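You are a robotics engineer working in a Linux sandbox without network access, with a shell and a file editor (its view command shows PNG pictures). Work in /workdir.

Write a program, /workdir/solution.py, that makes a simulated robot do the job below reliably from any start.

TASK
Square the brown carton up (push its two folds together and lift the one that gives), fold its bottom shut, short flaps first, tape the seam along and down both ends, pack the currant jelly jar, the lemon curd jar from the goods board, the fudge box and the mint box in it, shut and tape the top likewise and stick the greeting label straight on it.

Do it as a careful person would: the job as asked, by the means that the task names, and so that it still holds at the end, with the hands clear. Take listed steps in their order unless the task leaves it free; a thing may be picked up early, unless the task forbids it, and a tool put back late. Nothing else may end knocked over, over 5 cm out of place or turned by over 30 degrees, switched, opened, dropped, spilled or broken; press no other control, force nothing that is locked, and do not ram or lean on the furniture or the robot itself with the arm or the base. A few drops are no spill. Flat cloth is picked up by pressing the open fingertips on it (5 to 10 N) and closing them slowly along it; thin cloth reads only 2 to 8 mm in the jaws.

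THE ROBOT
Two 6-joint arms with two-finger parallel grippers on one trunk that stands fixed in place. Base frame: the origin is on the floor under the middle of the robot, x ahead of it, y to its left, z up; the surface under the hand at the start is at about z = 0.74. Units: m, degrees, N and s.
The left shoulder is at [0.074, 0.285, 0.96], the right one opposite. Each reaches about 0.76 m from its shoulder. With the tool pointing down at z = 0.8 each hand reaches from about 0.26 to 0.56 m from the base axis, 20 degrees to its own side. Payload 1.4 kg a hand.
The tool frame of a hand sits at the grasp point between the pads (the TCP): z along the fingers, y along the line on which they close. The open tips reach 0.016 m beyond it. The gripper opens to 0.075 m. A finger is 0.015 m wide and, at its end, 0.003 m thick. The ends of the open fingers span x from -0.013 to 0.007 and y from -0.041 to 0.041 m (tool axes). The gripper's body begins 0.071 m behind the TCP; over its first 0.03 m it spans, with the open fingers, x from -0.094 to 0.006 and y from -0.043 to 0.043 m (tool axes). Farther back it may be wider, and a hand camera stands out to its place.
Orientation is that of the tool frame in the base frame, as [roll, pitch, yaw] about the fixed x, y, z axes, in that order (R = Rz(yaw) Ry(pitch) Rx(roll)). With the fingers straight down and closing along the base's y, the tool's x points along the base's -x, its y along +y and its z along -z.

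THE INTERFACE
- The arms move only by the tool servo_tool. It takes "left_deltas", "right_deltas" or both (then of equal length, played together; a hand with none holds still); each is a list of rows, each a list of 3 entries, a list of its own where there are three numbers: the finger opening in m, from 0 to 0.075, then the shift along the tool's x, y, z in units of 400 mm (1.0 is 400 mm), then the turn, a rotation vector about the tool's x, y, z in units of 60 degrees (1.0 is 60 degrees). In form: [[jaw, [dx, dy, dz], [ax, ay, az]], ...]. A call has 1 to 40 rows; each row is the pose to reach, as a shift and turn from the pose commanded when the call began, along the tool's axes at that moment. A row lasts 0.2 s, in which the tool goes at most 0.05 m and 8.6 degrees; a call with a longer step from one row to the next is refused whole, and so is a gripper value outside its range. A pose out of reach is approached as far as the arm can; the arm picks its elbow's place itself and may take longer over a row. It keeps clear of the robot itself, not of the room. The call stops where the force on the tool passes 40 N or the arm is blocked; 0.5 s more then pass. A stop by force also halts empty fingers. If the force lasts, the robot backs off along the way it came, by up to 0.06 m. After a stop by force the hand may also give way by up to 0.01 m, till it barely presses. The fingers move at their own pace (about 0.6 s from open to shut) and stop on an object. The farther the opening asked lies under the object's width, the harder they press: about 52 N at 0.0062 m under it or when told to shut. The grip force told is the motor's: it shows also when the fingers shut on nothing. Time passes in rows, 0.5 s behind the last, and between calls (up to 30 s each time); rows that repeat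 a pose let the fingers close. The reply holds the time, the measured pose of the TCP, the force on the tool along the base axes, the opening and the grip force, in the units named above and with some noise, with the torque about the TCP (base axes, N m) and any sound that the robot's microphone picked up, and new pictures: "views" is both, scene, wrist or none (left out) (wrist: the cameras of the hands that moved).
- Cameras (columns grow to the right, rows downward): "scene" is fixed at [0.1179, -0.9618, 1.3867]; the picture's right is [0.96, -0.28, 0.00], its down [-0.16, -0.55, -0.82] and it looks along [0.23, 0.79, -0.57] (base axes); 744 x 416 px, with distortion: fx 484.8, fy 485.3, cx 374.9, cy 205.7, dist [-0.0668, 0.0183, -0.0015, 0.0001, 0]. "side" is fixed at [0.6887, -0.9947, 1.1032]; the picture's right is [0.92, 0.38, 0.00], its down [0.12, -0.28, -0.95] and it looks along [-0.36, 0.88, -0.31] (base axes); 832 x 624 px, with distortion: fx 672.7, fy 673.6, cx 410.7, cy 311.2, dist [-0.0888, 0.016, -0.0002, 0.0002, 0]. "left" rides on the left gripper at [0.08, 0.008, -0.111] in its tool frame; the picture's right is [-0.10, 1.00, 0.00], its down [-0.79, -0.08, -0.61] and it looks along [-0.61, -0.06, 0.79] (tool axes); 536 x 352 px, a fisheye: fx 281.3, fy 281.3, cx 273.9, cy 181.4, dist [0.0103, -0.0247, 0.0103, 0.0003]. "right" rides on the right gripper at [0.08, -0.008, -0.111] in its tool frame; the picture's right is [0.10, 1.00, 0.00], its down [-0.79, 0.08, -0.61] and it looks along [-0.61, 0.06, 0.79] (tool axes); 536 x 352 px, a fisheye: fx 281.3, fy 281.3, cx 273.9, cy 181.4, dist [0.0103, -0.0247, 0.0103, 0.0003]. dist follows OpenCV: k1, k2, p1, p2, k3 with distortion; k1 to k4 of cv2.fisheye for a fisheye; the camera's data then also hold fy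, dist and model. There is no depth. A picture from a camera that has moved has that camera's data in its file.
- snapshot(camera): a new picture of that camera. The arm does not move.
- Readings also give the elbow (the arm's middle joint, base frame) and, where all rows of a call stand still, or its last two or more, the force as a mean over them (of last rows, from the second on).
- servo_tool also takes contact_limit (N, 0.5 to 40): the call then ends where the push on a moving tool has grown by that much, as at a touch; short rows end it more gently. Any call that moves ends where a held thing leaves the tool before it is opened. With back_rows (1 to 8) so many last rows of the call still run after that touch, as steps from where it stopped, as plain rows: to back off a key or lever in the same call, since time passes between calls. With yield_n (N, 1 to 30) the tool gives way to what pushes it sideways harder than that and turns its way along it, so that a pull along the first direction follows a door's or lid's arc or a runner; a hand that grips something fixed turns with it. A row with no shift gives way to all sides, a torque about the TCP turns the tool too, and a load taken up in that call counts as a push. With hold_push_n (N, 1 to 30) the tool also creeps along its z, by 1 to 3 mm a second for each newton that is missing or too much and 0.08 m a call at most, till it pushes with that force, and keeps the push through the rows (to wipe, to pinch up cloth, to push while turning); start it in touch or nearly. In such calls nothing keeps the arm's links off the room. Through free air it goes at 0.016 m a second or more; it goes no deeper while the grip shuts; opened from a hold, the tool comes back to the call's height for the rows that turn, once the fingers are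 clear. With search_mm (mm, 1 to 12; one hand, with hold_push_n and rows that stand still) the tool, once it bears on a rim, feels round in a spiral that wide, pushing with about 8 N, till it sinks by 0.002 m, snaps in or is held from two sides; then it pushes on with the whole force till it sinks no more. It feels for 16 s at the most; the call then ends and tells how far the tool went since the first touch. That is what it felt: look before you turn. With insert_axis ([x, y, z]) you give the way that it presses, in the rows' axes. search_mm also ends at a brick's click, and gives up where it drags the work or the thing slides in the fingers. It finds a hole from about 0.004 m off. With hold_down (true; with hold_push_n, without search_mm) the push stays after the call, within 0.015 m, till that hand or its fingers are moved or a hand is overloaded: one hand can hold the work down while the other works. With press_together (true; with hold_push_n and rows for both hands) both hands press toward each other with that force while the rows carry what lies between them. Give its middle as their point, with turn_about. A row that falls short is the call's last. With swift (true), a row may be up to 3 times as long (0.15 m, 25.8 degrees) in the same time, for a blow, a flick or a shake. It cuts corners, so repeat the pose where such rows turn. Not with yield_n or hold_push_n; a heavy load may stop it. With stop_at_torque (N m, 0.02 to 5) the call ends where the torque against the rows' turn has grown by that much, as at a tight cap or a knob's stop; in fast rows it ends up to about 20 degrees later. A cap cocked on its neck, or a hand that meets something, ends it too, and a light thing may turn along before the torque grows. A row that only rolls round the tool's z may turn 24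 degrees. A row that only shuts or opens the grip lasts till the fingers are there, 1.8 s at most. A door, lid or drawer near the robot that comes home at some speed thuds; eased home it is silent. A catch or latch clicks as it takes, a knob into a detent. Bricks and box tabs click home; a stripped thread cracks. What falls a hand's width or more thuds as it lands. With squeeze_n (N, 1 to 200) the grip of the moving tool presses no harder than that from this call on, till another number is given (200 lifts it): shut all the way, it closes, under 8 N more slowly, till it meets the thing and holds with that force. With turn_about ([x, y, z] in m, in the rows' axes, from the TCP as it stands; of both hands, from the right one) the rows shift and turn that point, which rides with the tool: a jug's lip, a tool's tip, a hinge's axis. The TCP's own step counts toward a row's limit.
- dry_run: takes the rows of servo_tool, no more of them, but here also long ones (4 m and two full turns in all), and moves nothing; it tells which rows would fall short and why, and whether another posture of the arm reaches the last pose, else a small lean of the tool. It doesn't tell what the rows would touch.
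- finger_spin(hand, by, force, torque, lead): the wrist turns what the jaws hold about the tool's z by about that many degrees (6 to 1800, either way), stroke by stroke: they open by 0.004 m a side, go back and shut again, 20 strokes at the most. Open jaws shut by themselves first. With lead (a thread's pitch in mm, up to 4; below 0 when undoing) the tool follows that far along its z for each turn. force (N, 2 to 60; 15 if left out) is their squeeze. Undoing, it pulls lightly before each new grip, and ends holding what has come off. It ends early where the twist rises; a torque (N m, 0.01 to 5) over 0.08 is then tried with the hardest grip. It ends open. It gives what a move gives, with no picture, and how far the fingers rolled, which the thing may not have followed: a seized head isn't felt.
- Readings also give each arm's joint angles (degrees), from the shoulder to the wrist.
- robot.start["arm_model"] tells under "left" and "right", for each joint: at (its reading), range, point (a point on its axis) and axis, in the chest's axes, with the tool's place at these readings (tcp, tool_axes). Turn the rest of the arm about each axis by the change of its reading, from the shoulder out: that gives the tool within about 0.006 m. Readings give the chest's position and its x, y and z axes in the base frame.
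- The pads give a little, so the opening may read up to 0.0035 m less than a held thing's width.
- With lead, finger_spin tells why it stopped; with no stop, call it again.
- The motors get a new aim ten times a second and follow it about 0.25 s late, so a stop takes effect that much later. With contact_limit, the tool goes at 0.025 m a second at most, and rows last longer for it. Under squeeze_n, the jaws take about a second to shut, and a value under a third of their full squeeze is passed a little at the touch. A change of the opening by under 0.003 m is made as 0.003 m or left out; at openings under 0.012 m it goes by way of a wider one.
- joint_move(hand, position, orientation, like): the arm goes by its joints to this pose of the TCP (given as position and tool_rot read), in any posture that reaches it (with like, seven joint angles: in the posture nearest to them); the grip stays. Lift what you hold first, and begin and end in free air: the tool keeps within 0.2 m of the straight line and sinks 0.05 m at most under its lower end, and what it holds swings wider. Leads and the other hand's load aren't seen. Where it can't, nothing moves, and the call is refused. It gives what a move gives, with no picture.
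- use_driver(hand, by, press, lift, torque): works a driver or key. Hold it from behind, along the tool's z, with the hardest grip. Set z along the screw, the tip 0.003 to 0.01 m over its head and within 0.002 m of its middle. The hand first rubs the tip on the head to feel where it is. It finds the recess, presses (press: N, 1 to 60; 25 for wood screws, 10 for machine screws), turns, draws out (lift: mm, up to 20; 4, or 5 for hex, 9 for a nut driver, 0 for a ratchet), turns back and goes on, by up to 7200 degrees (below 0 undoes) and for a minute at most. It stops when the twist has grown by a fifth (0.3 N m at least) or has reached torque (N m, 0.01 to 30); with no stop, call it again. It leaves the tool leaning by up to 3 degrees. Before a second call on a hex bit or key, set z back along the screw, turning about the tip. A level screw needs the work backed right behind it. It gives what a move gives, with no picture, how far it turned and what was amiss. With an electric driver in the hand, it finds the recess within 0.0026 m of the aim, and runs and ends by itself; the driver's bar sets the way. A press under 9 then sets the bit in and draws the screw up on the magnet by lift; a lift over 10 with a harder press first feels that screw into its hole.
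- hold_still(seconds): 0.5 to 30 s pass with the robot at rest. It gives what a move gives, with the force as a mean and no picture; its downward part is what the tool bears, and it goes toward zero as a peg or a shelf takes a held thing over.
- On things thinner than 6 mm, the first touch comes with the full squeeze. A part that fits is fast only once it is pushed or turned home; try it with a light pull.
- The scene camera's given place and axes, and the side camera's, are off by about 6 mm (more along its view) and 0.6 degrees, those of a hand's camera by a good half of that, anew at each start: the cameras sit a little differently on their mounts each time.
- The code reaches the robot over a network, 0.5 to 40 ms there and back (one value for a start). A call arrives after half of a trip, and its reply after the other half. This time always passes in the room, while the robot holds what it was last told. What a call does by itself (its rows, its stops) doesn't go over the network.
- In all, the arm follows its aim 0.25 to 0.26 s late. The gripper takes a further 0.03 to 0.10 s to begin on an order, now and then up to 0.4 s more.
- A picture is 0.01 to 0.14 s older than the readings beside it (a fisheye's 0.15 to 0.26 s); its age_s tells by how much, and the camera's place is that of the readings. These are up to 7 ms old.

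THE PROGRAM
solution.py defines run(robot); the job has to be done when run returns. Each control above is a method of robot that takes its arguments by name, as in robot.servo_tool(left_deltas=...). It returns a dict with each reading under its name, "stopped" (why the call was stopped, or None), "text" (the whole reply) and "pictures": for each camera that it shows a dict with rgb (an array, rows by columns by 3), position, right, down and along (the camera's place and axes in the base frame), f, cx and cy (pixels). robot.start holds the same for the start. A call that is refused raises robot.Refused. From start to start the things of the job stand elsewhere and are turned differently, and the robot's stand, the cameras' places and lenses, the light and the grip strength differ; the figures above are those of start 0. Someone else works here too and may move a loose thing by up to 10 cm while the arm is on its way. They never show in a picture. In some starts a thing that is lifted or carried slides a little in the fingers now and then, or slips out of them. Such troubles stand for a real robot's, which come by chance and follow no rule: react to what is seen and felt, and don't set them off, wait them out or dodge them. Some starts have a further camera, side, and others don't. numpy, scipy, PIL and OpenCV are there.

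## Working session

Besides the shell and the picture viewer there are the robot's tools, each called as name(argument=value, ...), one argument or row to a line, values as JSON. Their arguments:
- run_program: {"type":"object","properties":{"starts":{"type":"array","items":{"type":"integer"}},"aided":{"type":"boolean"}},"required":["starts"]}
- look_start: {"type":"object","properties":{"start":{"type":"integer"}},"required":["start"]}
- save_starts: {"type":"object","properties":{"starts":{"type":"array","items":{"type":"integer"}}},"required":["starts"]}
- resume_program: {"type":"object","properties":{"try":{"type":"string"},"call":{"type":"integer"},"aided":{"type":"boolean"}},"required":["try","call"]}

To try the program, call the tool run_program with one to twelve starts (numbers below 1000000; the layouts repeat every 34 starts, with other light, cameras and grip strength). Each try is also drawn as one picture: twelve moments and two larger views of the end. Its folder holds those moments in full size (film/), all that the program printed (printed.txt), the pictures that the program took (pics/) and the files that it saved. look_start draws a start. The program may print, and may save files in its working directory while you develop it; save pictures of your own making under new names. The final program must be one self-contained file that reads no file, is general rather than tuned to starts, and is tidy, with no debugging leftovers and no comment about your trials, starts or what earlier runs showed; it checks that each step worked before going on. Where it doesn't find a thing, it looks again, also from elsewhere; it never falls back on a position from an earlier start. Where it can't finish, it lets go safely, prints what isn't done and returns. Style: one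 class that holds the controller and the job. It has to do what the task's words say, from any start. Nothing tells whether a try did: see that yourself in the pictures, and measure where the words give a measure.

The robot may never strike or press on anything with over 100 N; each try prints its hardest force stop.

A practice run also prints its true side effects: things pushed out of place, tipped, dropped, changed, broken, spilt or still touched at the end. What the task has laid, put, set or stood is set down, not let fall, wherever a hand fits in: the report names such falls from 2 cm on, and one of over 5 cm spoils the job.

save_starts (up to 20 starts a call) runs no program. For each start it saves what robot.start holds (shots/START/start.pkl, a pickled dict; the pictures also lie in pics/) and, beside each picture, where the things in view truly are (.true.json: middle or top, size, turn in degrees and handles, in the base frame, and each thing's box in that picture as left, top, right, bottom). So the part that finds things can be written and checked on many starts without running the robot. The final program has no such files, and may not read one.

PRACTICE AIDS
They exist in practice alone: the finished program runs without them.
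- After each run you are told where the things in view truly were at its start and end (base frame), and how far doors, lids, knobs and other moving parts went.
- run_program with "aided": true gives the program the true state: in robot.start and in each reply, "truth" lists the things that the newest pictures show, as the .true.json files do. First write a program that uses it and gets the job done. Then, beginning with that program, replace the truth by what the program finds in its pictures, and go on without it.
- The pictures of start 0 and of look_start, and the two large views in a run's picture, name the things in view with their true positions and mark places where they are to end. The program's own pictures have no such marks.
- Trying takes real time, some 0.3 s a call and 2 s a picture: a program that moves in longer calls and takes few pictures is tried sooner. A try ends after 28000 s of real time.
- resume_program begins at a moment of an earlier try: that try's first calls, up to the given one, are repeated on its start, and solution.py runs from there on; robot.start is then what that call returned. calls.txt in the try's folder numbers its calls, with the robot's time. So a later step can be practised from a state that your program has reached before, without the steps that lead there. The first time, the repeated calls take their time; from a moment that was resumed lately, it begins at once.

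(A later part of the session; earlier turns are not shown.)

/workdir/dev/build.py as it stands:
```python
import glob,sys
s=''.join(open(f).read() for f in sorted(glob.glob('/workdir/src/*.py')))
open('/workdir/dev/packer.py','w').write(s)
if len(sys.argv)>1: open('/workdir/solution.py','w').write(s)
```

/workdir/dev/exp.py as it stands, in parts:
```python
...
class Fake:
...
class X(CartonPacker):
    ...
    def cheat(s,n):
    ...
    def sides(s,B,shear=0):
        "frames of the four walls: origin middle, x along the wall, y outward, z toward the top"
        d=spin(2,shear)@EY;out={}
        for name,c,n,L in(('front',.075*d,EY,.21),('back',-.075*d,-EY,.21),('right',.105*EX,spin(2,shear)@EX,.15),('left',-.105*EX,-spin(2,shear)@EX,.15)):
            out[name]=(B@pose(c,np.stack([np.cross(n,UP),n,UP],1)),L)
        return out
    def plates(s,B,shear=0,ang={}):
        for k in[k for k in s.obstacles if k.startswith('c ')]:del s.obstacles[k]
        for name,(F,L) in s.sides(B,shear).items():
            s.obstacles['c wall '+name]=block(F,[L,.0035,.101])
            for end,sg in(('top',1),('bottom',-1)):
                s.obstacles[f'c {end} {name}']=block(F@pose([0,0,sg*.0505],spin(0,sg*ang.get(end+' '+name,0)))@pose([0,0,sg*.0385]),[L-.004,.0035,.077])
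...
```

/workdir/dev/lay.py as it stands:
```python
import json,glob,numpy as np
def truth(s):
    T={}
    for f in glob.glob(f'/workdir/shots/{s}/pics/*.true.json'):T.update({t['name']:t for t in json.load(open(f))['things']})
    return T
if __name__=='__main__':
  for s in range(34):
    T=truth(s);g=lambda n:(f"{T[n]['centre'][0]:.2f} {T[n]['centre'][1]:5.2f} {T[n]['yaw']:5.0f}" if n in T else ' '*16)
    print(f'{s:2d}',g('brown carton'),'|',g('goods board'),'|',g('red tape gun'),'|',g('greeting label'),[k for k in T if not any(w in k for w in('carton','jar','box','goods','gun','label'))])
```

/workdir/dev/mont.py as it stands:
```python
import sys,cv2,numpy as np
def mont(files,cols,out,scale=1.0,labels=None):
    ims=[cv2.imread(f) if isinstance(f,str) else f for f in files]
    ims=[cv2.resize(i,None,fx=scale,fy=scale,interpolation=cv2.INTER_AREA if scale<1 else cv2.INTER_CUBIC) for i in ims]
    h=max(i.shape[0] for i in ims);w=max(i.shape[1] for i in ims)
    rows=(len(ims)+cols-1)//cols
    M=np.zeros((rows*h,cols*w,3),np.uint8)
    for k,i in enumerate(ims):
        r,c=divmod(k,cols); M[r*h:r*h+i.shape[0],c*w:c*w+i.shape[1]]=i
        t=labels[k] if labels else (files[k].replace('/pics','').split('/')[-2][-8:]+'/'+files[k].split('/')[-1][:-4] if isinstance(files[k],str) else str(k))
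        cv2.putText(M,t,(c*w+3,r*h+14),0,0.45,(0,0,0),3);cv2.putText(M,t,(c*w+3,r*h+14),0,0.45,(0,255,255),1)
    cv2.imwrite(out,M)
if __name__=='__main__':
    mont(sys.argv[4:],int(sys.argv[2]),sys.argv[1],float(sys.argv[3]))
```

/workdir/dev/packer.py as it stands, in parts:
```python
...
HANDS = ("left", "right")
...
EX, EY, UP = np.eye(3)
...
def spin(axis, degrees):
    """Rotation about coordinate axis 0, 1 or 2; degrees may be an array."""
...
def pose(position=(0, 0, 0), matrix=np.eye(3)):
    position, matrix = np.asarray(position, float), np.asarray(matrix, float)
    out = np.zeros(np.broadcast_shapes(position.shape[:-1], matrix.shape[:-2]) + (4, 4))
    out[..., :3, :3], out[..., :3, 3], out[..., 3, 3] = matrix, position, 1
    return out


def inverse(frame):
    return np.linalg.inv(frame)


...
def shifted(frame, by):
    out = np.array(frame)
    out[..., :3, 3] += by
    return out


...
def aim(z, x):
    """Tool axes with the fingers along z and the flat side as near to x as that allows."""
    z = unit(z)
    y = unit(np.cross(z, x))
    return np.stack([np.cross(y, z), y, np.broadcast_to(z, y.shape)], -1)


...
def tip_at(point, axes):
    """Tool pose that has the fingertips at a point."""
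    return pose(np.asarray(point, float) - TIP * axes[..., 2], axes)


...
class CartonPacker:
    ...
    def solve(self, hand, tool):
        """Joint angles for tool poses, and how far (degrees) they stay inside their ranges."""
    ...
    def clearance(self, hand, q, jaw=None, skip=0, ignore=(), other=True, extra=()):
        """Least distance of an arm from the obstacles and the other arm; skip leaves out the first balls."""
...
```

```bash
cd /workdir && cat dev/exp.py dev/e_square.py dev/dry.py dev/show.py
```

```text
"development harness: logs calls, checkpoints state, prints truth"
import os,sys,pickle,subprocess
exec(open('/workdir/dev/build.py').read().replace('len(sys.argv)>1','False'))
from packer import *
np.set_printoptions(precision=4,suppress=True,linewidth=170)
class Proxy:
    def __init__(s,robot,n=0): s.r=robot;s.start=robot.start;s.Refused=getattr(robot,'Refused',Exception);s.n=n;s.truth={}
    def __getattr__(s,k):
        if k.startswith('__'):raise AttributeError(k)
        def f(**kw):
            r=getattr(s.r,k)(**kw);s.n+=1
            if r.get('truth'):s.truth={t['name']:t for t in r['truth']}
            ex=[l for l in r['text'].split('\n') if l and not l.startswith(('time','left_','right_','chest','left joints allow','right joints allow','truth','taken','stops so far','stopped in'))]
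            if ex or r['stopped']:print(f'   [{s.n}]',r['stopped'],ex)
            return r
        return f
class Fake:
    def __init__(s,n): s.start=pickle.load(open(f'/workdir/shots/{n}/start.pkl','rb'))
class X(CartonPacker):
    def __init__(s,robot,ck=None):
        super().__init__(Proxy(robot))
        if ck:
            d=pickle.load(open('/workdir/runs/'+ck+'.pkl','rb'));s.robot.n=d.pop('n');s.robot.truth=d.pop('truth',{});d['obstacles'].update(s.obstacles);s.__dict__.update(d)
        else:
            s.robot.truth={t['name']:t for t in robot.start.get('truth',[])}
    def ck(s,name):
        d={k:v for k,v in s.__dict__.items() if k!='robot'};d['n']=s.robot.n;d['truth']=s.robot.truth
        pickle.dump(d,open(name+'.pkl','wb'));print('CK',name,'call',s.robot.n,'t',s.reply['time'])
    def rep(s,tag='',hs=HANDS):
        o=f"[{s.robot.n}] {s.reply['time']:.0f}s {tag}"
        for h in hs:
            T=s.tool(h);A=s.aimed(h);t=place(T,[0,0,TIP])
            o+=f" |{h[0]} tip{t.round(3)} e{((t-place(A,[0,0,TIP]))*1000).round(0)} r{np.degrees(rotvec(T[:3,:3]@A[:3,:3].T)).round(0)} F{np.round(s.reply[h+'_ft_force'])} w{s.width(h)*1000:.1f}"
        print(o.replace('. ',' ').replace('.]',']').replace('  ',' ').replace('  ',' '))
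    def state(s,c='scene'):
        v=s.snap(c);o=''
        for n,t in sorted(s.robot.truth.items()):
            if n=='brown carton':o=f"C{t['centre']} yaw{t['yaw']} tilt{t['tilt']} "+o
            elif 'now' in t:o+=' '+''.join(w[0] if w!='back' else 'K' for w in n.split()[2:])+f"={t['now']:.0f}"
            elif 'gun' in n:o+=f" gun{t['centre']} {t['yaw']} {t['tilt']}"
        print('     ',o);return v
    def cheat(s,n):
        import json,glob
        C=pickle.load(open('/workdir/tmp/cheat.pkl','rb'))[n]
        for h in HANDS:s.offset[h],s.stand[h],s.mount[h]=C[h];s.goal[h]=s.joints(h)
        s.fixed={k:C[k] for k in('scene','side')}
        T={}
        for f in glob.glob(f'/workdir/shots/{n}/pics/*.true.json'):T.update({t['name']:t for t in json.load(open(f))['things']})
        for k,t in T.items():
            if 'jar' in k or 'box' in k or 'board' in k:s.obstacles['goods '+k]=block(pose(t['centre'],spin(2,t['yaw'])),t['size'],.027 if 'jar' in k else 0)
        t=T['greeting label'];s.obstacles['feeder']=block(pose(np.r_[t['centre'][:2],.777],spin(2,t['yaw']))@pose([0,.02,0]),[.12,.15,.08])
        c=s.view('scene',s.robot.start['pictures']['scene'])
        hsv=cv2.cvtColor(c.rgb,cv2.COLOR_RGB2HSV);m=(((hsv[...,0]<6)|(hsv[...,0]>174))&(hsv[...,1]>120)).astype(np.uint8)
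        k,l,st,ce=cv2.connectedComponentsWithStats(m);P=[s.on_level(c,ce[i],.795)[0] for i in range(1,k) if st[i,4]>400]
        s.hub=max([p for p in P if p[1]<-.3],key=lambda p:p[0]);s.obstacles['gun']=block(pose(np.r_[s.hub[:2],.77]),[.11,.11,.06],.055)
        s.T=T;return T
    def best(s,h,pts,ok=lambda R:True,cost=lambda R:0,jaw=0,skip=2,**k):
        "orientation that reaches all tip points with most room"
        g=np.array(np.meshgrid(np.arange(-180,180,15),np.arange(0,100,7.5),np.arange(-180,180,10),indexing='ij')).reshape(3,-1)
        R=attitude(*g);R=R[np.broadcast_to(ok(R),len(R))]
        T=np.stack([tip_at(p,R) for p in pts],1);i,wv=s.choose(h,T,cost(R),jaw=jaw,skip=skip,**k)
        print('best',h,'x',R[i][:,0].round(2),'z',R[i][:,2].round(2),round(wv,4),np.degrees(s.solve(h,T[i,0])[0]).round());return R[i]
    def frame(s):
        c=s.robot.truth.get('brown carton',s.T['brown carton']);a=np.radians(c['yaw']);u=np.array([np.cos(a),np.sin(a),0]);return u,np.cross(UP,u),np.r_[c['centre'][:2],.74]
    def gunframe(s):
        t=s.robot.truth['red tape gun'];return pose(t['centre'],spin(2,t['yaw']))@pose([.0333,.006,0])
    def takegun(s,G,mass=.4):
        s.inhand=inverse(s.tool('right'))@G
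        balls=np.array([(0,0,0,.06),(.06,-.035,0,.03),(.11,-.059,.013,.015),(.11,-.059,-.013,.015),(-.12,-.023,0,.02),(-.15,-.023,0,.02),(-.175,-.023,0,.02)])
        balls[:,:3]=place(s.inhand,balls[:,:3]);s.load['right']=SimpleNamespace(mass=mass,centre=place(s.inhand,[-.01,-.015,0]),balls=balls);s.obstacles.pop('gun',0)
    def roller(s,p,n,m,phi):
        "tool pose with roller centre at p"
        n,m=np.array(n,float),np.array(m,float);c,k=np.cos(np.radians(phi)),np.sin(np.radians(phi))
        return pose(p,np.stack([c*n+k*m,k*n-c*m,np.cross(m,n)],1))@pose([-.11,.059,0])@inverse(s.inhand)
    def torques(s,h):
        q=s.solve(h,s.stand[h]@s.sent[h])[0]-s.solve(h,s.stand[h]@s.read_pose(h))[0];return q*JOINT_STIFFNESS
    def rr(s,tag=''):
        f=lambda T:place(T@s.inhand,[.11,-.059,0]);p=f(s.tool('right'))
        print(f"[{s.robot.n}] {s.reply['time']:.0f}s",tag,'roller',p.round(3),'e',((p-f(s.aimed('right')))*1e3).round(),'r',np.degrees(rotvec(s.tool('right')[:3,:3]@s.aimed('right')[:3,:3].T)).round(),'F',np.round(s.reply['right_ft_force']),'w',s.width('right'))
    def low(s,R,jaw):
        "tool point of the lower finger's inner tip edge"
        return np.array([0,-np.sign(R[2,1])*jaw/2,TIP])
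    def at(s,p,R,pt): return pose(p-R@pt,R)
    def cartonballs(s,B,tool):
        p=np.array([(x,y,z,.012) for x in(-.095,0,.095) for y in(-.065,0,.065) for z in(-.116,-.04,.04,.116) if x or y])
        p[:,:3]=place(inverse(tool)@B,p[:,:3]);return SimpleNamespace(mass=.15,centre=(inverse(tool)@B)[:3,3],balls=p)
    def sides(s,B,shear=0):
        "frames of the four walls: origin middle, x along the wall, y outward, z toward the top"
        d=spin(2,shear)@EY;out={}
        for name,c,n,L in(('front',.075*d,EY,.21),('back',-.075*d,-EY,.21),('right',.105*EX,spin(2,shear)@EX,.15),('left',-.105*EX,-spin(2,shear)@EX,.15)):
            out[name]=(B@pose(c,np.stack([np.cross(n,UP),n,UP],1)),L)
        return out
    def plates(s,B,shear=0,ang={}):
        for k in[k for k in s.obstacles if k.startswith('c ')]:del s.obstacles[k]
        for name,(F,L) in s.sides(B,shear).items():
            s.obstacles['c wall '+name]=block(F,[L,.0035,.101])
            for end,sg in(('top',1),('bottom',-1)):
                s.obstacles[f'c {end} {name}']=block(F@pose([0,0,sg*.0505],spin(0,sg*ang.get(end+' '+name,0)))@pose([0,0,sg*.0385]),[L-.004,.0035,.077])
    def box(s):
        "carton frame and shear from the truth"
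        t=s.robot.truth;P=lambda n:np.array(t['brown carton'+n]['centre'])
        c=t['brown carton'];ax={}
        walls={k:P(n) for k,n in(('front',''),('back',' back wall'),('left',' left wall'),('right',' right wall')) if 'brown carton'+n in t}
        a=[t[k]['now'] if 'back' not in k else 180-t[k]['now'] for k in t if k.endswith('wall')];sh=90-a[0] if a else s.shear
        A,Bp=[],[];S=s.sides(np.eye(4),sh)
        for k,(F,L) in S.items():
            if k in walls:A.append(F[:3,3]);Bp.append(walls[k])
            for e,sg in(('top',1),('bottom',-1)):
                f=t.get(f'brown carton {k} {e} flap')
                if f:A.append(place(F,[0,0,sg*.0505]));Bp.append(f['pivot']);A.append(place(F@pose([0,0,sg*.0505],spin(0,sg*f['now'])),[0,0,sg*.0385]));Bp.append(f['centre'])
        A,Bp=np.array(A),np.array(Bp);R=Rotation.align_vectors(Bp-Bp.mean(0),A-A.mean(0))[0].as_matrix()
        s.B=pose(Bp.mean(0)-R@A.mean(0),R);s.shear=sh
        s.ang={**getattr(s,'ang',{}),**{f'{k.split()[3]} {k.split()[2]}':v['now'] for k,v in t.items() if k.endswith('flap')}}
        s.plates(s.B,sh,s.ang);print('box',s.B[:3,3].round(3),'x',s.B[:3,0].round(2),'z',s.B[:3,2].round(2),'shear',round(sh,1),'res',np.abs(place(s.B,A)-Bp).max().round(4));return s.B
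    def regrip(s,ends,end='bottom',hands=HANDS):
        "carry the carton by a flap to the best of the given poses [(pose,cost)]"
        B=s.B;S=s.sides(B,s.shear);sg=1 if end=='top' else -1;res=[]
        for hand in hands:
          for flap,(F,L) in S.items():
            g=[(x,th,fl) for x in np.linspace(-L/2+.02,L/2-.02,7) for th in range(-70,71,10) for fl in(1,-1)]
            G=inverse(B)@F@np.array([pose([x,0,sg*.113],aim(-sg*np.cos(np.radians(th))*UP+np.sin(np.radians(th))*EX,fl*EX)) for x,th,fl in g])
            T0=B@G;q,m=s.solve(hand,np.stack([shifted(T0,-.04*T0[:,:3,2]),T0],1));c=s.clearance(hand,q,other=False,jaw=.03,ignore=[f'c {end} '+flap]).min(1);m=m.min(1)
            for E,cost in ends:
                m2=s.solve(hand,np.stack([E@G,shifted(E@G,.02*UP)],1))[1].min(1);v=np.minimum.reduce([m,m2,c*1e3,m*0+15]);i=np.argmax(v-.02*np.abs(np.array(g)[:,0])*1e3)
                res.append((v[i]-cost,hand,flap,g[i],G[i],E))
        v,hand,flap,g,G,E=max(res,key=lambda r:r[0]);print('regrip',round(v),hand,flap,np.round(g,3),heading(E[:3,0]))
        T=B@G;z=T[:3,2]
        s.go(hand,shifted(T,-.04*z),.03);s.settle(hand);s.line(**{hand:T},speed=.05);s.settle(hand);s.grip(hand,0);s.rep('gripped',[hand]);s.state('side')
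        for k in[k for k in s.obstacles if k.startswith('c ')]:del s.obstacles[k]
        s.load[hand]=s.cartonballs(B,T)
        s.line(**{hand:shifted(T,.04*UP)},speed=.05);s.rep('up',[hand]);s.state('side')
        F=E@G;s.go(hand,shifted(F,.02*UP),speed=.15);s.rep('over',[hand]);s.state('side');s.box()
        for k in[k for k in s.obstacles if k.startswith('c ')]:del s.obstacles[k]
        s.line(**{hand:F},speed=.03);s.load[hand]=None;s.grip(hand,.03);s.line(**{hand:shifted(F,-.045*F[:3,2])});s.state('side');s.box()
    def lathe_plan(s,Bs,right,left,at=0.0,verbose=True,drv='left',tail='right'):
        "two-hand pinch along carton poses; returns worth, tool paths and contact normals"
        S=s.sides(np.eye(4),s.shear);keep=dict(s.obstacles);K=len(Bs);t=np.linspace(0,1,K)
        for k in[k for k in s.obstacles if k.startswith('c ')]:del s.obstacles[k]
        solid=[[block(B@F,[L,.0035,.256]) for F,L in S.values()] for B in Bs]
        FR,FL=S[right][0],S[left][0]
        g=np.array(np.meshgrid(np.arange(0,360,15),np.arange(-50,51,12.5),np.arange(-50,51,12.5),indexing='ij')).reshape(3,-1)
        beta=g[1][:,None]+(g[2]-g[1])[:,None]*t
        R=spin(1,g[0])[:,None]@spin(0,90)@spin(1,beta)
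        pt=np.stack([np.where(beta>0,-.005,.006)*np.minimum(abs(beta)/10,1),0*beta,0*beta+TIP],-1)
        TR=np.array(Bs)@FR@pose([0,.00175,at]-np.einsum('okij,okj->oki',R,pt),R)
        def pick(hand,T,jaw,cost):
            q,m=s.solve(hand,T);m=m.min(1)-500*(np.abs(np.diff(q,axis=1)).max((1,2))>1.5);k=np.argsort(cost-np.minimum(m,20))[:300]
            c=np.min([s.clearance(hand,q[k,j],jaw=jaw,skip=6,other=False,extra=solid[j]) for j in range(K)],0)*1e3
            c2=np.min([s.clearance(hand,q[k,j],jaw=jaw,skip=14,other=False,extra=solid[j]) for j in range(K)],0)*1e3
            v=np.minimum.reduce([m[k],c2,c*3+6,c*0+20])-cost[k];i=np.argmax(v);return k[i],v[i],m[k[i]],c[i],c2[i]
        i,*vr=pick(drv,TR,.075,.03*abs(g[1]-g[2])+.01*(abs(g[1])+abs(g[2])))
        nL=np.array([(B@FL)[:3,1] for B in Bs]);pL=np.array([place(B@FL,[0,.00175,at]) for B in Bs])
        h=np.array(np.meshgrid(np.arange(0,181,15),np.arange(30,91,10),np.arange(-180,180,30),[0,1],indexing='ij')).reshape(4,-1)
        hd=np.unwrap(np.arctan2(nL[:,1],nL[:,0]));RL=attitude(h[0][:,None]+h[3][:,None]*np.degrees(hd-hd[0]),h[1][:,None]+0*t,h[2][:,None]+0*t)
        TL=tip_at(pL+.003*nL,RL);cost=8*(1+np.einsum('oki,ki->ok',RL[...,2],nL).max(1))
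        j,*vl=pick(tail,TL,0,cost);s.obstacles=keep
        if verbose:print('lathe R',g[:,i],np.round(vr),'L',h[:,j],np.round(vl))
        return min(vr[0],vl[0]),TL[j],TR[i],pL,np.array([place(B@FR,[0,.00175,at]) for B in Bs])
    def turnpath(s,B0,axis,angle,yaw,xy,top,z1,K=7):
        "lift, turn about a carton axis while yawing, set down"
        out=[B0]
        for t in np.linspace(0,1,K):
            R=spin(2,yaw*t)@B0[:3,:3]@rotation(np.radians(angle*t)*np.array(axis));c=B0[:3,3]+(np.r_[xy,0]-B0[:3,3])*t
            low=(np.abs(R[2])*[.115,.077,.128]).sum();out.append(pose([c[0],c[1],max(.74+low+top,0)],R))
        return out+[pose(np.r_[xy,z1],R)]
    def lathe(s,Bs,a,c,at=0.0,F=4,cam='side'):
        v,TR,TL,pR,pL=s.lathe_plan(Bs,a,c,at);n=unit(pL-pR)
        s.go('left',shifted(TL[0],.015*n[0]),OPEN);s.go('right',shifted(TR[0],-.015*n[0]),0);s.settle(*HANDS)
        s.line(TL[0],TR[0],speed=.02);s.lean(left=-F*n[0],right=F*n[0]);s.rep('pinch');s.state(cam);s.ck('pinch')
        for i,j in((1,2),(2,4),(4,len(Bs)-3),(len(Bs)-3,len(Bs)-1),(len(Bs)-1,len(Bs))):
            if j<=i:continue
            s.line(TL[i:j],TR[i:j],speed=.04,turn_speed=20,push={'left':-F*n[i:j]+.7*UP,'right':F*n[i:j]+.7*UP});s.rep(j);s.state(cam)
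            s.box();print('   want',Bs[j-1][:3,3].round(3),np.degrees(rotvec(s.B[:3,:3]@Bs[j-1][:3,:3].T)).round())
        s.lean(left=0*UP,right=0*UP);s.line(shifted(TL[-1],.025*n[-1]),shifted(TR[-1],-.025*n[-1]),speed=.04);s.state(cam);s.box()
import sys;sys.path.insert(0,'/workdir/dev')
from exp import *
def run(robot):
    b=X(robot);b.cheat(3)
    u,w,C=b.frame();M=np.array([u,w,UP]);W=lambda *p:C+np.array(p)@M
    b.obstacles['c']=block(pose(W(-.02,.005,.08),M.T),[.25,.25,.15])
    up=-.01
    RL=b.best('left',[W(up,-.128,.008)],lambda R:(R[:,:,2]@w>.5)&(abs(R[:,:,0]@w)<.1)&(R[:,2,2]<-.6),skip=14,enough=.012,other=False)
    del b.obstacles['c']
    sy=np.sign(RL[:,1]@w);pt=np.array([.006 if RL[2,0]<0 else -.005,sy*.003,TIP]);b.bearing['left']=pt
    L=lambda d,z:b.at(W(up,d,z),RL,pt);tip=lambda:((place(b.tool('left'),pt)-C)@M.T*1e3).round(1)
    b.go('right',tip_at(W(.27,-.11,.1),DOWN),0);b.go('left',L(-.145,.025),0);b.line(L(-.14,.009),speed=.03);b.settle('left',within=0,tries=1);print(tip())
    arc=lambda a:W(.105+.15*np.cos(np.radians(a)),-.11,.0015+.15*np.sin(np.radians(a)))
    RR=b.best('right',[arc(a) for a in(2,45,90,115)],lambda R:(R[:,:,2]@u<-.1)&(R[:,:,2]@u>-.45)&(abs(R[:,:,0]@u)<.1),skip=14,enough=.02)
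    b.line(L(-.119,.009),speed=.02,hold=1);print(tip());b.state('left')
    b.line(L(-.119,.005),speed=.02,push={'left':-3*UP});b.lean(left=-12*UP);print(tip());b.state('left')
    u,w,C=b.frame();M=np.array([u,w,UP])
    b.go('right',tip_at(arc(2)+.015*u+.02*UP,RR),0);b.line(right=tip_at(arc(2)+.012*u,RR),speed=.04);b.settle('right');b.rep()
    b.line(right=tip_at(arc(2),RR),speed=.02);b.lean(left=-12*UP+7*u,right=-7*u);b.rep();b.ck('touch')
    for a in(10,20,35,55,75,90):
        c,s=np.cos(np.radians(a)),np.sin(np.radians(a));f=-(7-4*a/90)*(c*u+s*UP)+(min(a/20,1)*3+c)*(c*UP-s*u)
        b.line([b.aimed('left')],[tip_at(arc(a),RR)],speed=.05,push={'right':f,'left':-12*UP-(f@u)*u},hold=1);b.rep(a);b.state('side');b.ck(f'a{a}')
"run solution.py against an ideal robot that follows its commands (no contacts): catches planning errors offline"
import sys;sys.path.insert(0,'/workdir/dev')
from exp import *
import runpy,os
class Dry(Fake):
    class Refused(Exception):pass
    def __init__(s,n):
        super().__init__(n);s.r=dict(s.start);s.r['stopped']=None;s.r['text']=''
    def servo_tool(s,**k):
        s.r=dict(s.r)
        for h in HANDS:
            rows=k.get(h+'_deltas')
            if not rows:continue
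            T=pose(s.r[h+'_position'],Rotation.from_euler('xyz',s.r[h+'_tool_rot'],degrees=True).as_matrix())@pose(np.array(rows[-1][1])*.4,rotation(np.radians(rows[-1][2])*60))
            s.r[h+'_position']=T[:3,3];s.r[h+'_tool_rot']=Rotation.from_matrix(T[:3,:3]).as_euler('xyz',degrees=True);s.r[h+'_width']=rows[-1][0];n=len(rows)
        s.r['time']+=n*.2+.5;return s.r
    def snapshot(s,camera):return s.r
    def hold_still(s,seconds):return s.r
f='/workdir/solution.py'
D=Dry(int(sys.argv[1]))
if len(sys.argv)>2:D.r=D.start=dict(pickle.load(open('/workdir/runs/'+sys.argv[2]+'.pkl','rb'))['reply'],pictures=D.r['pictures'])
os.chdir('/workdir/tmp');runpy.run_path(f)['run'](D)
"show.py run cols scale cam:idx ... (idx into that camera's pictures, or a call number if 3 digits); optional crop x0,y0,x1,y1 after @"
import sys,glob,cv2
from mont import mont
run=glob.glob(f'/workdir/runs/{sys.argv[1]}*')[0];ims=[];L=[]
for a in sys.argv[4:]:
    a,_,crop=a.partition('@');cam,idx=a.split(':');fs=sorted(glob.glob(f'{run}/pics/*_{cam}.png'),key=lambda f:int(f.split('/')[-1].split('_')[0])) if cam!='film' else sorted(glob.glob(run+'/film/*.png'))
    if '~' in idx: sel=fs[slice(*[int(k) if k else None for k in idx.split('~')])]
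    else: sel=[fs[int(k)] for k in idx.split(',')]
    for f in sel:
        im=cv2.imread(f)
        if crop:x0,y0,x1,y1=map(int,crop.split(','));im=im[y0:y1,x0:x1]
        ims.append((255*(im/255.)**.8).astype('uint8'));L.append(f.split('/')[-1][:-4])
mont(ims,int(sys.argv[2]),'/workdir/tmp/m1.png',float(sys.argv[3]),L)
```

View /workdir/start0/pics/000_scene.png

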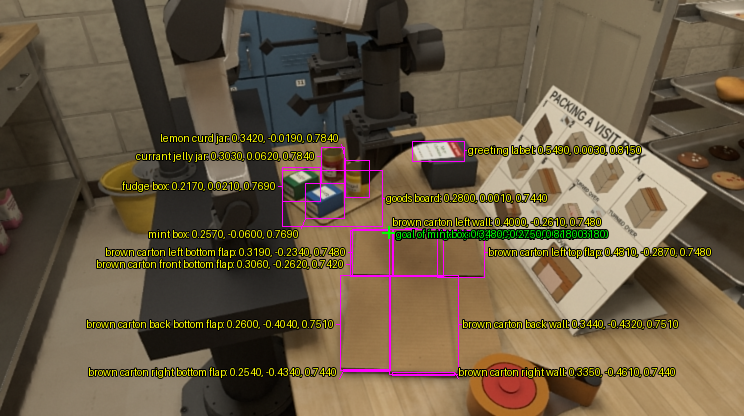

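```bash
cd /workdir && cat solution.py; cat dev/t10.py; ls runs | tail -12; cd dev && python3 lay.py; python3 show.py 028 2 0.8 side:-1 scene:-1 2>&1 | tail -1; ls ../runs/028_start3/pics ../runs/028_start3
```

```text
import sys;sys.path.insert(0,'/workdir/dev')
from exp import *
def run(robot):
    b=X(robot,'025_start3/touch')
    u,w,C=b.frame();M=np.array([u,w,UP]);W=lambda *p:C+np.array(p)@M
    b.lean(left=-15*UP,right=0*UP);b.line(right=shifted(b.aimed('right'),.02*u+.03*UP))
    for a in((0,5,0,0),(0,15,0,0),(0,40,0,0),(0,-15,0,0),(0,5,90,0),(0,15,90,0),(0,35,90,0),(0,35,25,0),(0,35,60,0)):
        R=attitude(*a);y=-.03
        T=lambda x,z:tip_at(W(x,y,z),R)
        b.go('right',T(.2,.025));b.line(right=T(.2,.014),speed=.02)
        b.lean(right=-6*UP);o=[]
        for x in(.14,.21):b.line(right=T(x,.014),speed=.05,hold=1);o.append((round(b.miss('right')@u*1e3),np.round(b.reply['right_ft_force'])[1:].tolist()))
        print(a,o);b.line(right=T(.19,.025),push={'right':0*UP})
import sys;sys.path.insert(0,'/workdir/dev')
from exp import *
b=X(Fake(3));b.cheat(3)
def opts(B,hand,flap):
   F,L=b.sides(B,12)[flap]
   g=[(s,th,fl) for s in np.linspace(-L/2+.02,L/2-.02,7) for th in range(-70,71,10) for fl in(1,-1)]
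   G=inverse(B)@F@np.array([pose([s,0,-.113],aim(np.cos(np.radians(th))*UP+np.sin(np.radians(th))*EX,fl*EX)) for s,th,fl in g])
   T0=B@G;q,m=b.solve(hand,np.stack([shifted(T0,-.04*T0[:,:3,2]),T0],1));m=m.min(1);k=np.flatnonzero(m>0)
   if not len(k):return [],G[k],k
   c=b.clearance(hand,q[k],other=False,jaw=.03,ignore=['c bottom '+flap]).min(1)
   return [g[i] for i in k],G[k],np.minimum(m[k],c*1e3)
for cx in(.40,.47,.54):
 for yaw in range(-180,-29,15):
  u=spin(2,yaw)[:,0];w=np.cross(UP,u);B=pose([cx,-.2,.74+.076],np.stack([u,-UP,w],1));b.plates(B,12);o=f'{cx} {yaw:5d}'
  st=[];dr=[];an=[]
  for hand in HANDS:
   for flap in('back','left','right'):
    g,G,v=opts(B,hand,flap)
    if not len(g):continue
    i=np.argmax(v);st.append((round(v[i]),hand[0],flap,np.round(g[i],2).tolist()))
    for fy in range(0,360,30):
     E=pose([.44,-.17,.74+.128],spin(2,fy)@spin(0,180));m2=np.minimum(v,b.solve(hand,np.stack([E@G,shifted(E@G,.02*UP)],1))[1].min(1));i=np.argmax(m2)
     (dr if fy%180==0 else an).append((round(m2[i]),hand[0],flap,np.round(g[i],2).tolist(),fy))
  print(o,'start',max(st),'direct',max(dr),'any',max(an))
024_start3
025_start3
026_start3
027_start3
028_start3
029_start3
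030_start3
031_start3
032_start3
033_start3
034_start3
035_start3
 0 0.39 -0.29  -108 | 0.28  0.00   -64 |                  | 0.55  0.00   -98 []
 1 0.46 -0.17   -98 |                  |                  | 0.65  0.11   -83 []
 2 0.47 -0.22   -98 | 0.46  0.10   -90 |                  | 0.64  0.07  -111 []
 3 0.47 -0.16   -86 | 0.46  0.12   170 |                  | 0.71  0.08   -79 []
 4 0.41 -0.19  -105 | 0.35  0.11   136 |                  | 0.59  0.09  -100 []
 5 0.47 -0.19  -101 | 0.42  0.12   115 |                  | 0.60  0.10   -92 []
 6 0.38 -0.15   -81 |                  |                  | 0.59  0.10   -87 []
 7                  | 0.45  0.14   100 |                  | 0.71  0.13   -83 []
 8 0.50 -0.07   -99 | 0.39  0.18     7 |                  | 0.68  0.12   -78 []
 9 0.45 -0.25  -107 | 0.30 -0.01    87 |                  | 0.54  0.03  -120 []
10 0.57 -0.22  -118 | 0.50  0.12    26 |                  | 0.74  0.05   -89 []
11 0.47 -0.18   -63 | 0.49  0.09    97 |                  | 0.66  0.02   -72 []
12 0.47 -0.23   -72 | 0.42  0.06   138 |                  | 0.67  0.03   -86 []
13 0.40 -0.18   -68 | 0.32  0.10   -16 |                  | 0.55  0.07  -111 []
14 0.47 -0.20   -95 |                  |                  | 0.58  0.06   -97 []
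15 0.43 -0.24   -83 |                  |                  | 0.59 -0.02   -90 []
16 0.39 -0.03   -87 | 0.31  0.23   -18 |                  | 0.56  0.19   -84 []
17 0.40 -0.24  -120 |                  |                  | 0.59  0.05   -89 []
18 0.40 -0.11   161 | 0.30  0.20   109 |                  | 0.57  0.21  -103 []
19 0.40 -0.18  -106 | 0.39  0.09   -76 |                  | 0.63  0.11   -91 []
20 0.35 -0.16   -65 | 0.31  0.09   173 |                  | 0.52  0.08   -65 []
21 0.39 -0.08   -75 | 0.33  0.19   -88 |                  | 0.54  0.19  -100 []
22 0.51 -0.13   -83 |                  |                  | 0.64  0.17  -111 []
23 0.50 -0.15   -68 |                  |                  | 0.69  0.09   -79 []
24 0.36 -0.16   -88 | 0.37  0.16   129 |                  | 0.56  0.11   -76 []
25 0.39 -0.27  -100 | 0.34  0.04    35 |                  | 0.57 -0.01   -78 []
26 0.37 -0.09   -62 | 0.26  0.20  -175 |                  | 0.51  0.16   -94 []
27 0.48 -0.18   -99 |                  |                  | 0.61  0.10   -98 []
28 0.44 -0.17  -107 | 0.34  0.11   -39 |                  | 0.55  0.08   -98 []
29 0.50 -0.21   -95 |                  |                  | 0.63  0.04   -75 []
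30 0.49 -0.06   -94 | 0.41  0.26  -112 |                  | 0.63  0.22   -93 []
31 0.53 -0.10   -98 |                  |                  | 0.75  0.13   -87 []
32 0.46 -0.05  -110 | 0.52  0.23     3 |                  | 0.69  0.21   -82 []
33 0.45 -0.22   -78 |                  |                  | 0.64  0.06   -89 []
IndexError: list index out of range
../runs/028_start3:
calls.txt
film
film.png
g.pkl
p1.pkl
p3.pkl
pics
printed.txt
solution.py

../runs/028_start3/pics:
051_side.json
051_side.png
053_side.json
053_side.png
056_side.json
056_side.png
059_side.json
059_side.png
064_right.json
064_right.png
066_side.json
066_side.png
069_side.json
069_side.png
071_side.json
071_side.png
074_side.json
074_side.png
077_side.json
077_side.png
```

```bash
cd /workdir && cat runs/028_start3/solution.py; cat runs/028_start3/printed.txt | cut -c1-260 | tail -40; cd dev; rm -f ../tmp/m1.png; python3 show.py 028 3 0.55 side:0,2,3,4,6,8
```

```text
import sys;sys.path.insert(0,'/workdir/dev')
from exp import *
def run(robot):
    b=X(robot,'026_start3/sq')
    u,w,C=b.frame();M=np.array([u,w,UP]);W=lambda *p:C+np.array(p)@M;RR=b.aimed('right')[:3,:3]
    arc=lambda a,r=.15:W(.105+r*np.cos(np.radians(a)),-.11,-.002+r*np.sin(np.radians(a)))
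    def to(A,T,r=.15):
        a=A[-1];c,s=np.cos(np.radians(a)),np.sin(np.radians(a));f=T*(c*UP-s*u)
        b.line([b.aimed('left')]*len(A),[tip_at(arc(a,r),RR) for a in A],speed=.08,push={'right':f,'left':-12*UP-(f@u)*u},hold=1);b.rep(a,['right'])
    to([90,110,125,133],3);b.state('side');to([120,100,85,65],0);b.state('side')
    b.lean(left=0*UP);L=b.aimed('left');b.line(shifted(L,-.03*w+.015*UP),speed=.05);b.state('side')
    b.obstacles['c']=block(pose(W(.013,0,.077),M.T),[.245,.256,.154])
    b.go('left',tip_at([.3,.15,.97],DOWN));b.ck('p1')
    a=np.radians(79.5);d=np.cos(a)*u+np.sin(a)*UP;n=np.cross(w,d)
    th=np.radians(45);z=np.cos(th)*w-np.sin(th)*d
    T=pose(W(.105,-.113,.002)+.075*d,aim(z,-d))
    b.go('right',shifted(T,-.06*z),.03,ignore=['c']);b.settle('right');b.line(right=T,speed=.05);b.settle('right');b.rep();b.state('right')
    b.grip('right',0);b.rep();b.state('side');b.ck('g')
    del b.obstacles['c']
    B=pose(W(0,0,.002)+.075*d,np.stack([-n*np.sign(-n@u),-d,w],1));G=inverse(B)@T
    b.load['right']=b.cartonballs(B,T)
    b.line(right=shifted(T,.06*UP),speed=.05);b.rep();b.state('side')
    F=pose([.45,-.17,.74+.128],spin(2,180)@spin(0,180))@G
    b.go('right',shifted(F,.03*UP),speed=.15);b.rep();b.state('side')
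    b.line(right=F,speed=.03);b.rep();b.state('side');b.load['right']=None
    b.grip('right',.03);b.line(right=shifted(F,-.05*F[:3,2]+.02*UP));b.state('side');b.ck('p3')
[40] 58s 133 |r tip[ 0.361 -0.168 0.847] e[-4 -3 -1] r[-0 1 -0] F[ 0 -5 6] w0.0
      C[0.474, -0.156, 0.742] yaw-87.0 tilt1  Kbf=-1 Kw=45 fbf=-1 ftf=0 lbf=0 lw=135 rbf=4 rtf=-0 rw=135
[42] 61s 65 |r tip[ 0.372 -0.331 0.873] e[-1 -1 -1] r[-0 0 -0] F[-2 2 -0] w0.0
      C[0.474, -0.156, 0.742] yaw-87.0 tilt0  Kbf=-1 Kw=102 fbf=-0 ftf=0 lbf=0 lw=78 rbf=2 rtf=-0 rw=78
      C[0.476, -0.157, 0.742] yaw-87.0 tilt0  Kbf=-1 Ktf=0 Kw=103 fbf=-0 lbf=0 lw=77 rbf=2 rtf=-0 rw=77
CK p1 call 47 t 67.7
[49] 71s |l tip[0.299 0.151 0.969] e[-1 1 -1] r[0 0 0] F[ 3 -1 1] w0.0 |r tip[ 0.377 -0.279 0.805] e[-1 -1 -1] r[-0 0 -0] F[-5 -1 3] w30.0
      C[0.497, -0.141, 0.742] yaw-84.0 tilt0  Kbf=2 Ktf=0 Kw=103 fbf=0 lbf=0 lw=77 rbf=1 rtf=-0 rw=77
[51] 72s |l tip[0.299 0.151 0.969] e[-1 1 -1] r[0 0 0] F[ 2 -2 0] w0.0 |r tip[ 0.377 -0.278 0.804] e[-1 -0 -1] r[-0 0 0] F[-1 1 1] w0.0
      C[0.497, -0.141, 0.742] yaw-84.0 tilt0  Kbf=2 Ktf=0 Kw=104 fbf=0 lbf=0 lw=76 rbf=1 rtf=-0 rw=76
CK g call 52 t 72.4
[53] 74s |l tip[0.299 0.151 0.969] e[-1 1 -1] r[0 0 0] F[ 1 -0 1] w0.0 |r tip[ 0.386 -0.276 0.874] e[8 2 9] r[ 0 -2 -0] F[ 0 -1 -4] w0.0
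      C[0.5, -0.142, 0.742] yaw-83.0 tilt0  Kbf=0 Ktf=0 Kw=105 fbf=0 lbf=0 lw=75 rbf=1 rtf=-0 rw=75
[55] 79s |l tip[0.299 0.151 0.969] e[-1 1 -1] r[0 0 0] F[ 3 -1 0] w0.0 |r tip[ 0.35 -0.177 1.006] e[4 1 5] r[ 1 -2 0] F[ 0 -1 2] w0.0
      C[0.501, -0.142, 0.742] yaw-83.0 tilt0  Kbf=0 Ktf=0 Kw=105 fbf=0 lbf=0 lw=75 rbf=1 rw=75
[57] 81s |l tip[0.299 0.151 0.969] e[-1 1 -1] r[0 0 0] F[ 2 -1 1] w0.0 |r tip[ 0.35 -0.177 0.976] e[3 1 5] r[ 1 -2 0] F[ 0 -1 1] w0.0
      C[0.501, -0.142, 0.742] yaw-83.0 tilt0  Kbf=0 Ktf=0 Kw=105 fbf=0 lbf=0 lw=75 rbf=1 rw=75
      C[0.501, -0.142, 0.742] yaw-83.0 tilt0  Kbf=0 Ktf=0 Kw=105 fbf=0 lbf=0 lw=75 rbf=1 rw=75
CK p3 call 61 t 83.6
```

View /workdir/tmp/m1.png

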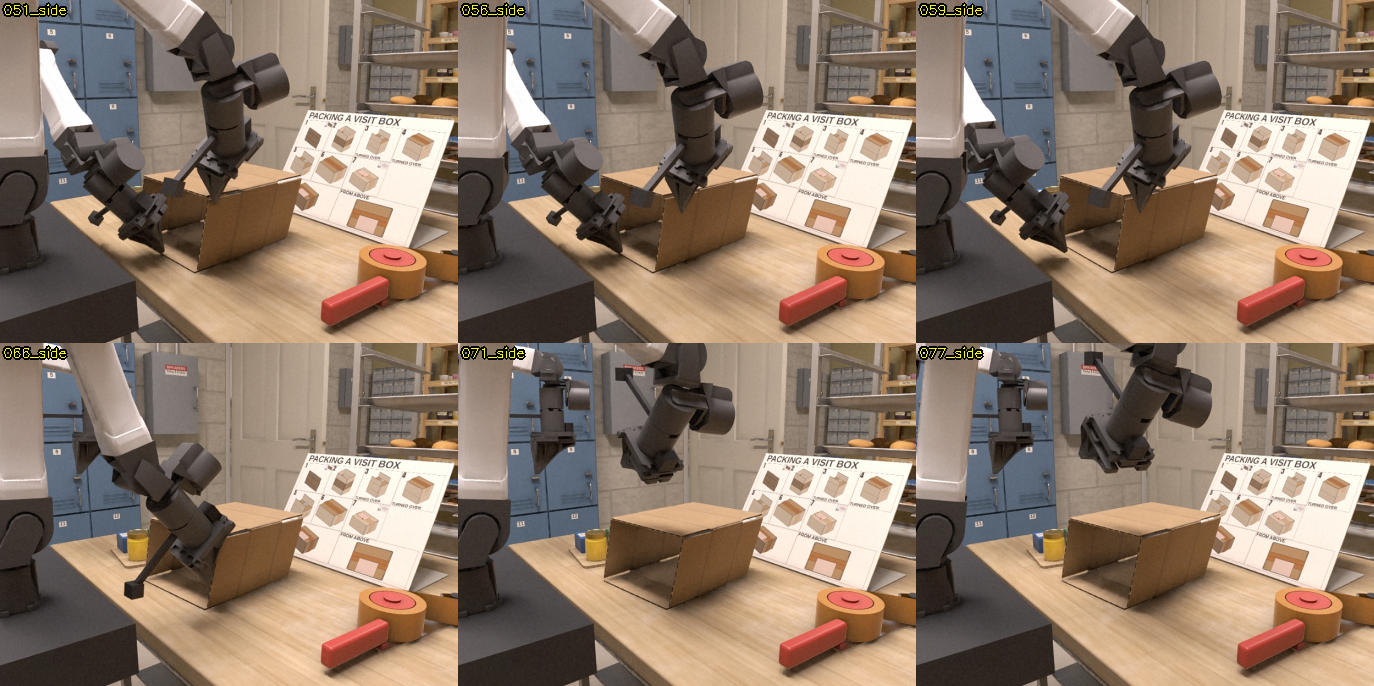

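```bash
cd /workdir/dev && cat > t13.py <<'E'
import sys;sys.path.insert(0,'/workdir/dev')
from exp import *
b=X(Fake(3));b.cheat(3)
for k in list(b.obstacles):
    if k.startswith(('goods','gun','feeder')):del b.obstacles[k]
def opts(B,hand,flap,depth=.022):
   F,L=b.sides(B,12)[flap]
   g=[(s,th,fl) for s in np.linspace(-L/2+.015,L/2-.015,11) for th in range(-70,71,7) for fl in(1,-1)]
   G=inverse(B)@F@np.array([tip_at([s,0,-.126+depth],aim(np.cos(np.radians(th))*UP+np.sin(np.radians(th))*EX,fl*EX)) for s,th,fl in g])
   T0=B@G;q,m=b.solve(hand,np.stack([shifted(T0,-.04*T0[:,:3,2]),T0],1));m=m.min(1);k=np.flatnonzero(m>0)
   if not len(k):return [],G[k],k,k
   c=b.clearance(hand,q[k],other=False,jaw=.03,ignore=['c bottom '+flap]).min(1)
   return [g[i] for i in k],G[k],m[k],c*1e3
for cx,cy in((.42,-.2),(.47,-.16),(.47,-.24),(.52,-.2)):
 for yaw in range(-135,-44,15):
  u=spin(2,yaw)[:,0];w=np.cross(UP,u);B=pose([cx,cy,.74+.076],np.stack([u,-UP,w],1));b.plates(B,12);o=f'{cx} {cy} {yaw:5d}'
  st=[];an=[]
  for hand in HANDS:
   for flap in('back','left','right'):
    g,G,m,c=opts(B,hand,flap)
    if not len(g):continue
    v=np.minimum(m,c);i=np.argmax(v);st.append((round(v[i]),hand[0],flap,np.round(g[i],2).tolist(),round(m[i]),round(c[i])))
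    for fy in range(0,360,15):
     E=pose([.44,-.17,.74+.128],spin(2,fy)@spin(0,180));m2=np.minimum(v,b.solve(hand,np.stack([E@G,shifted(E@G,.02*UP)],1))[1].min(1));i=np.argmax(m2)
     an.append((round(m2[i]),hand[0],flap,np.round(g[i],2).tolist(),fy))
  print(o,'start',max(st),'any',max(an))
E
python3 t13.py
```

```text
0.42 -0.2  -135 start (30, 'r', 'left', [0.02, 56.0, -1.0], 44, 30) any (30, 'r', 'left', [0.02, 56.0, -1.0], 165)
0.42 -0.2  -120 start (33, 'r', 'left', [0.01, 49.0, -1.0], 35, 33) any (33, 'r', 'left', [0.01, 49.0, -1.0], 165)
0.42 -0.2  -105 start (16, 'r', 'left', [0.04, 63.0, -1.0], 16, 17) any (16, 'r', 'left', [0.04, 63.0, -1.0], 180)
0.42 -0.2   -90 start (4, 'l', 'left', [0.02, 70.0, -1.0], 7, 4) any (4, 'l', 'left', [0.02, 70.0, -1.0], 345)
0.42 -0.2   -75 start (0, 'r', 'right', [0.05, -56.0, -1.0], 39, 0) any (0, 'r', 'right', [0.05, -56.0, -1.0], 195)
0.42 -0.2   -60 start (11, 'r', 'right', [-0.01, -21.0, -1.0], 11, 11) any (11, 'r', 'right', [-0.01, -21.0, -1.0], 195)
0.42 -0.2   -45 start (9, 'r', 'right', [-0.01, -21.0, -1.0], 9, 11) any (9, 'r', 'right', [-0.01, -21.0, -1.0], 195)
0.47 -0.16  -135 start (30, 'r', 'left', [0.01, 42.0, -1.0], 30, 31) any (30, 'r', 'left', [0.02, 49.0, -1.0], 165)
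0.47 -0.16  -120 start (30, 'r', 'left', [0.01, 49.0, -1.0], 31, 30) any (30, 'r', 'left', [0.01, 49.0, -1.0], 165)
0.47 -0.16  -105 start (16, 'r', 'left', [0.0, 42.0, -1.0], 16, 20) any (16, 'r', 'left', [0.04, 49.0, -1.0], 180)
0.47 -0.16   -90 start (4, 'l', 'back', [-0.09, -56.0, -1.0], 16, 4) any (3, 'r', 'left', [0.06, 35.0, 1.0], 45)
0.47 -0.16   -75 start (14, 'l', 'left', [0.04, 63.0, -1.0], 14, 18) any (14, 'l', 'left', [0.04, 63.0, -1.0], 345)
0.47 -0.16   -60 start (11, 'r', 'right', [-0.01, -21.0, -1.0], 20, 11) any (11, 'r', 'right', [-0.01, -21.0, -1.0], 195)
0.47 -0.16   -45 start (11, 'r', 'right', [-0.01, -21.0, -1.0], 11, 11) any (11, 'r', 'right', [-0.01, -21.0, -1.0], 195)
0.47 -0.24  -135 start (30, 'r', 'left', [0.02, 56.0, -1.0], 35, 30) any (30, 'r', 'left', [0.02, 56.0, -1.0], 165)
0.47 -0.24  -120 start (24, 'r', 'left', [0.0, 35.0, -1.0], 24, 31) any (24, 'r', 'left', [0.0, 35.0, -1.0], 150)
0.47 -0.24  -105 start (11, 'r', 'left', [-0.01, 14.0, 1.0], 12, 11) any (11, 'r', 'left', [-0.01, 14.0, 1.0], 45)
0.47 -0.24   -90 start (4, 'l', 'left', [-0.02, 56.0, -1.0], 4, 5) any (4, 'l', 'left', [-0.01, 63.0, -1.0], 75)
0.47 -0.24   -75 start (11, 'r', 'right', [-0.01, -21.0, -1.0], 12, 11) any (11, 'r', 'right', [-0.01, -21.0, -1.0], 195)
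0.47 -0.24   -60 start (11, 'r', 'right', [-0.01, -21.0, -1.0], 12, 11) any (11, 'r', 'right', [-0.01, -21.0, -1.0], 195)
0.47 -0.24   -45 start (9, 'r', 'right', [-0.01, -21.0, -1.0], 9, 11) any (9, 'r', 'right', [-0.01, -21.0, -1.0], 195)
0.52 -0.2  -135 start (35, 'r', 'right', [-0.02, -49.0, 1.0], 35, 35) any (35, 'r', 'right', [-0.02, -49.0, 1.0], 165)
0.52 -0.2  -120 start (21, 'r', 'left', [0.02, 42.0, -1.0], 21, 22) any (21, 'r', 'left', [0.02, 42.0, -1.0], 165)
0.52 -0.2  -105 start (18, 'l', 'back', [-0.07, -42.0, -1.0], 19, 18) any (11, 'r', 'left', [-0.01, 14.0, 1.0], 45)
0.52 -0.2   -90 start (19, 'l', 'back', [-0.07, -42.0, -1.0], 25, 19) any (13, 'l', 'back', [0.0, -63.0, 1.0], 345)
0.52 -0.2   -75 start (11, 'r', 'right', [-0.01, -21.0, -1.0], 14, 11) any (11, 'r', 'right', [-0.01, -21.0, -1.0], 195)
0.52 -0.2   -60 start (11, 'r', 'right', [-0.01, -21.0, -1.0], 19, 11) any (11, 'r', 'right', [-0.01, -21.0, -1.0], 195)
0.52 -0.2   -45 start (10, 'r', 'right', [-0.01, -21.0, -1.0], 10, 11) any (10, 'r', 'right', [-0.01, -21.0, -1.0], 195)
```

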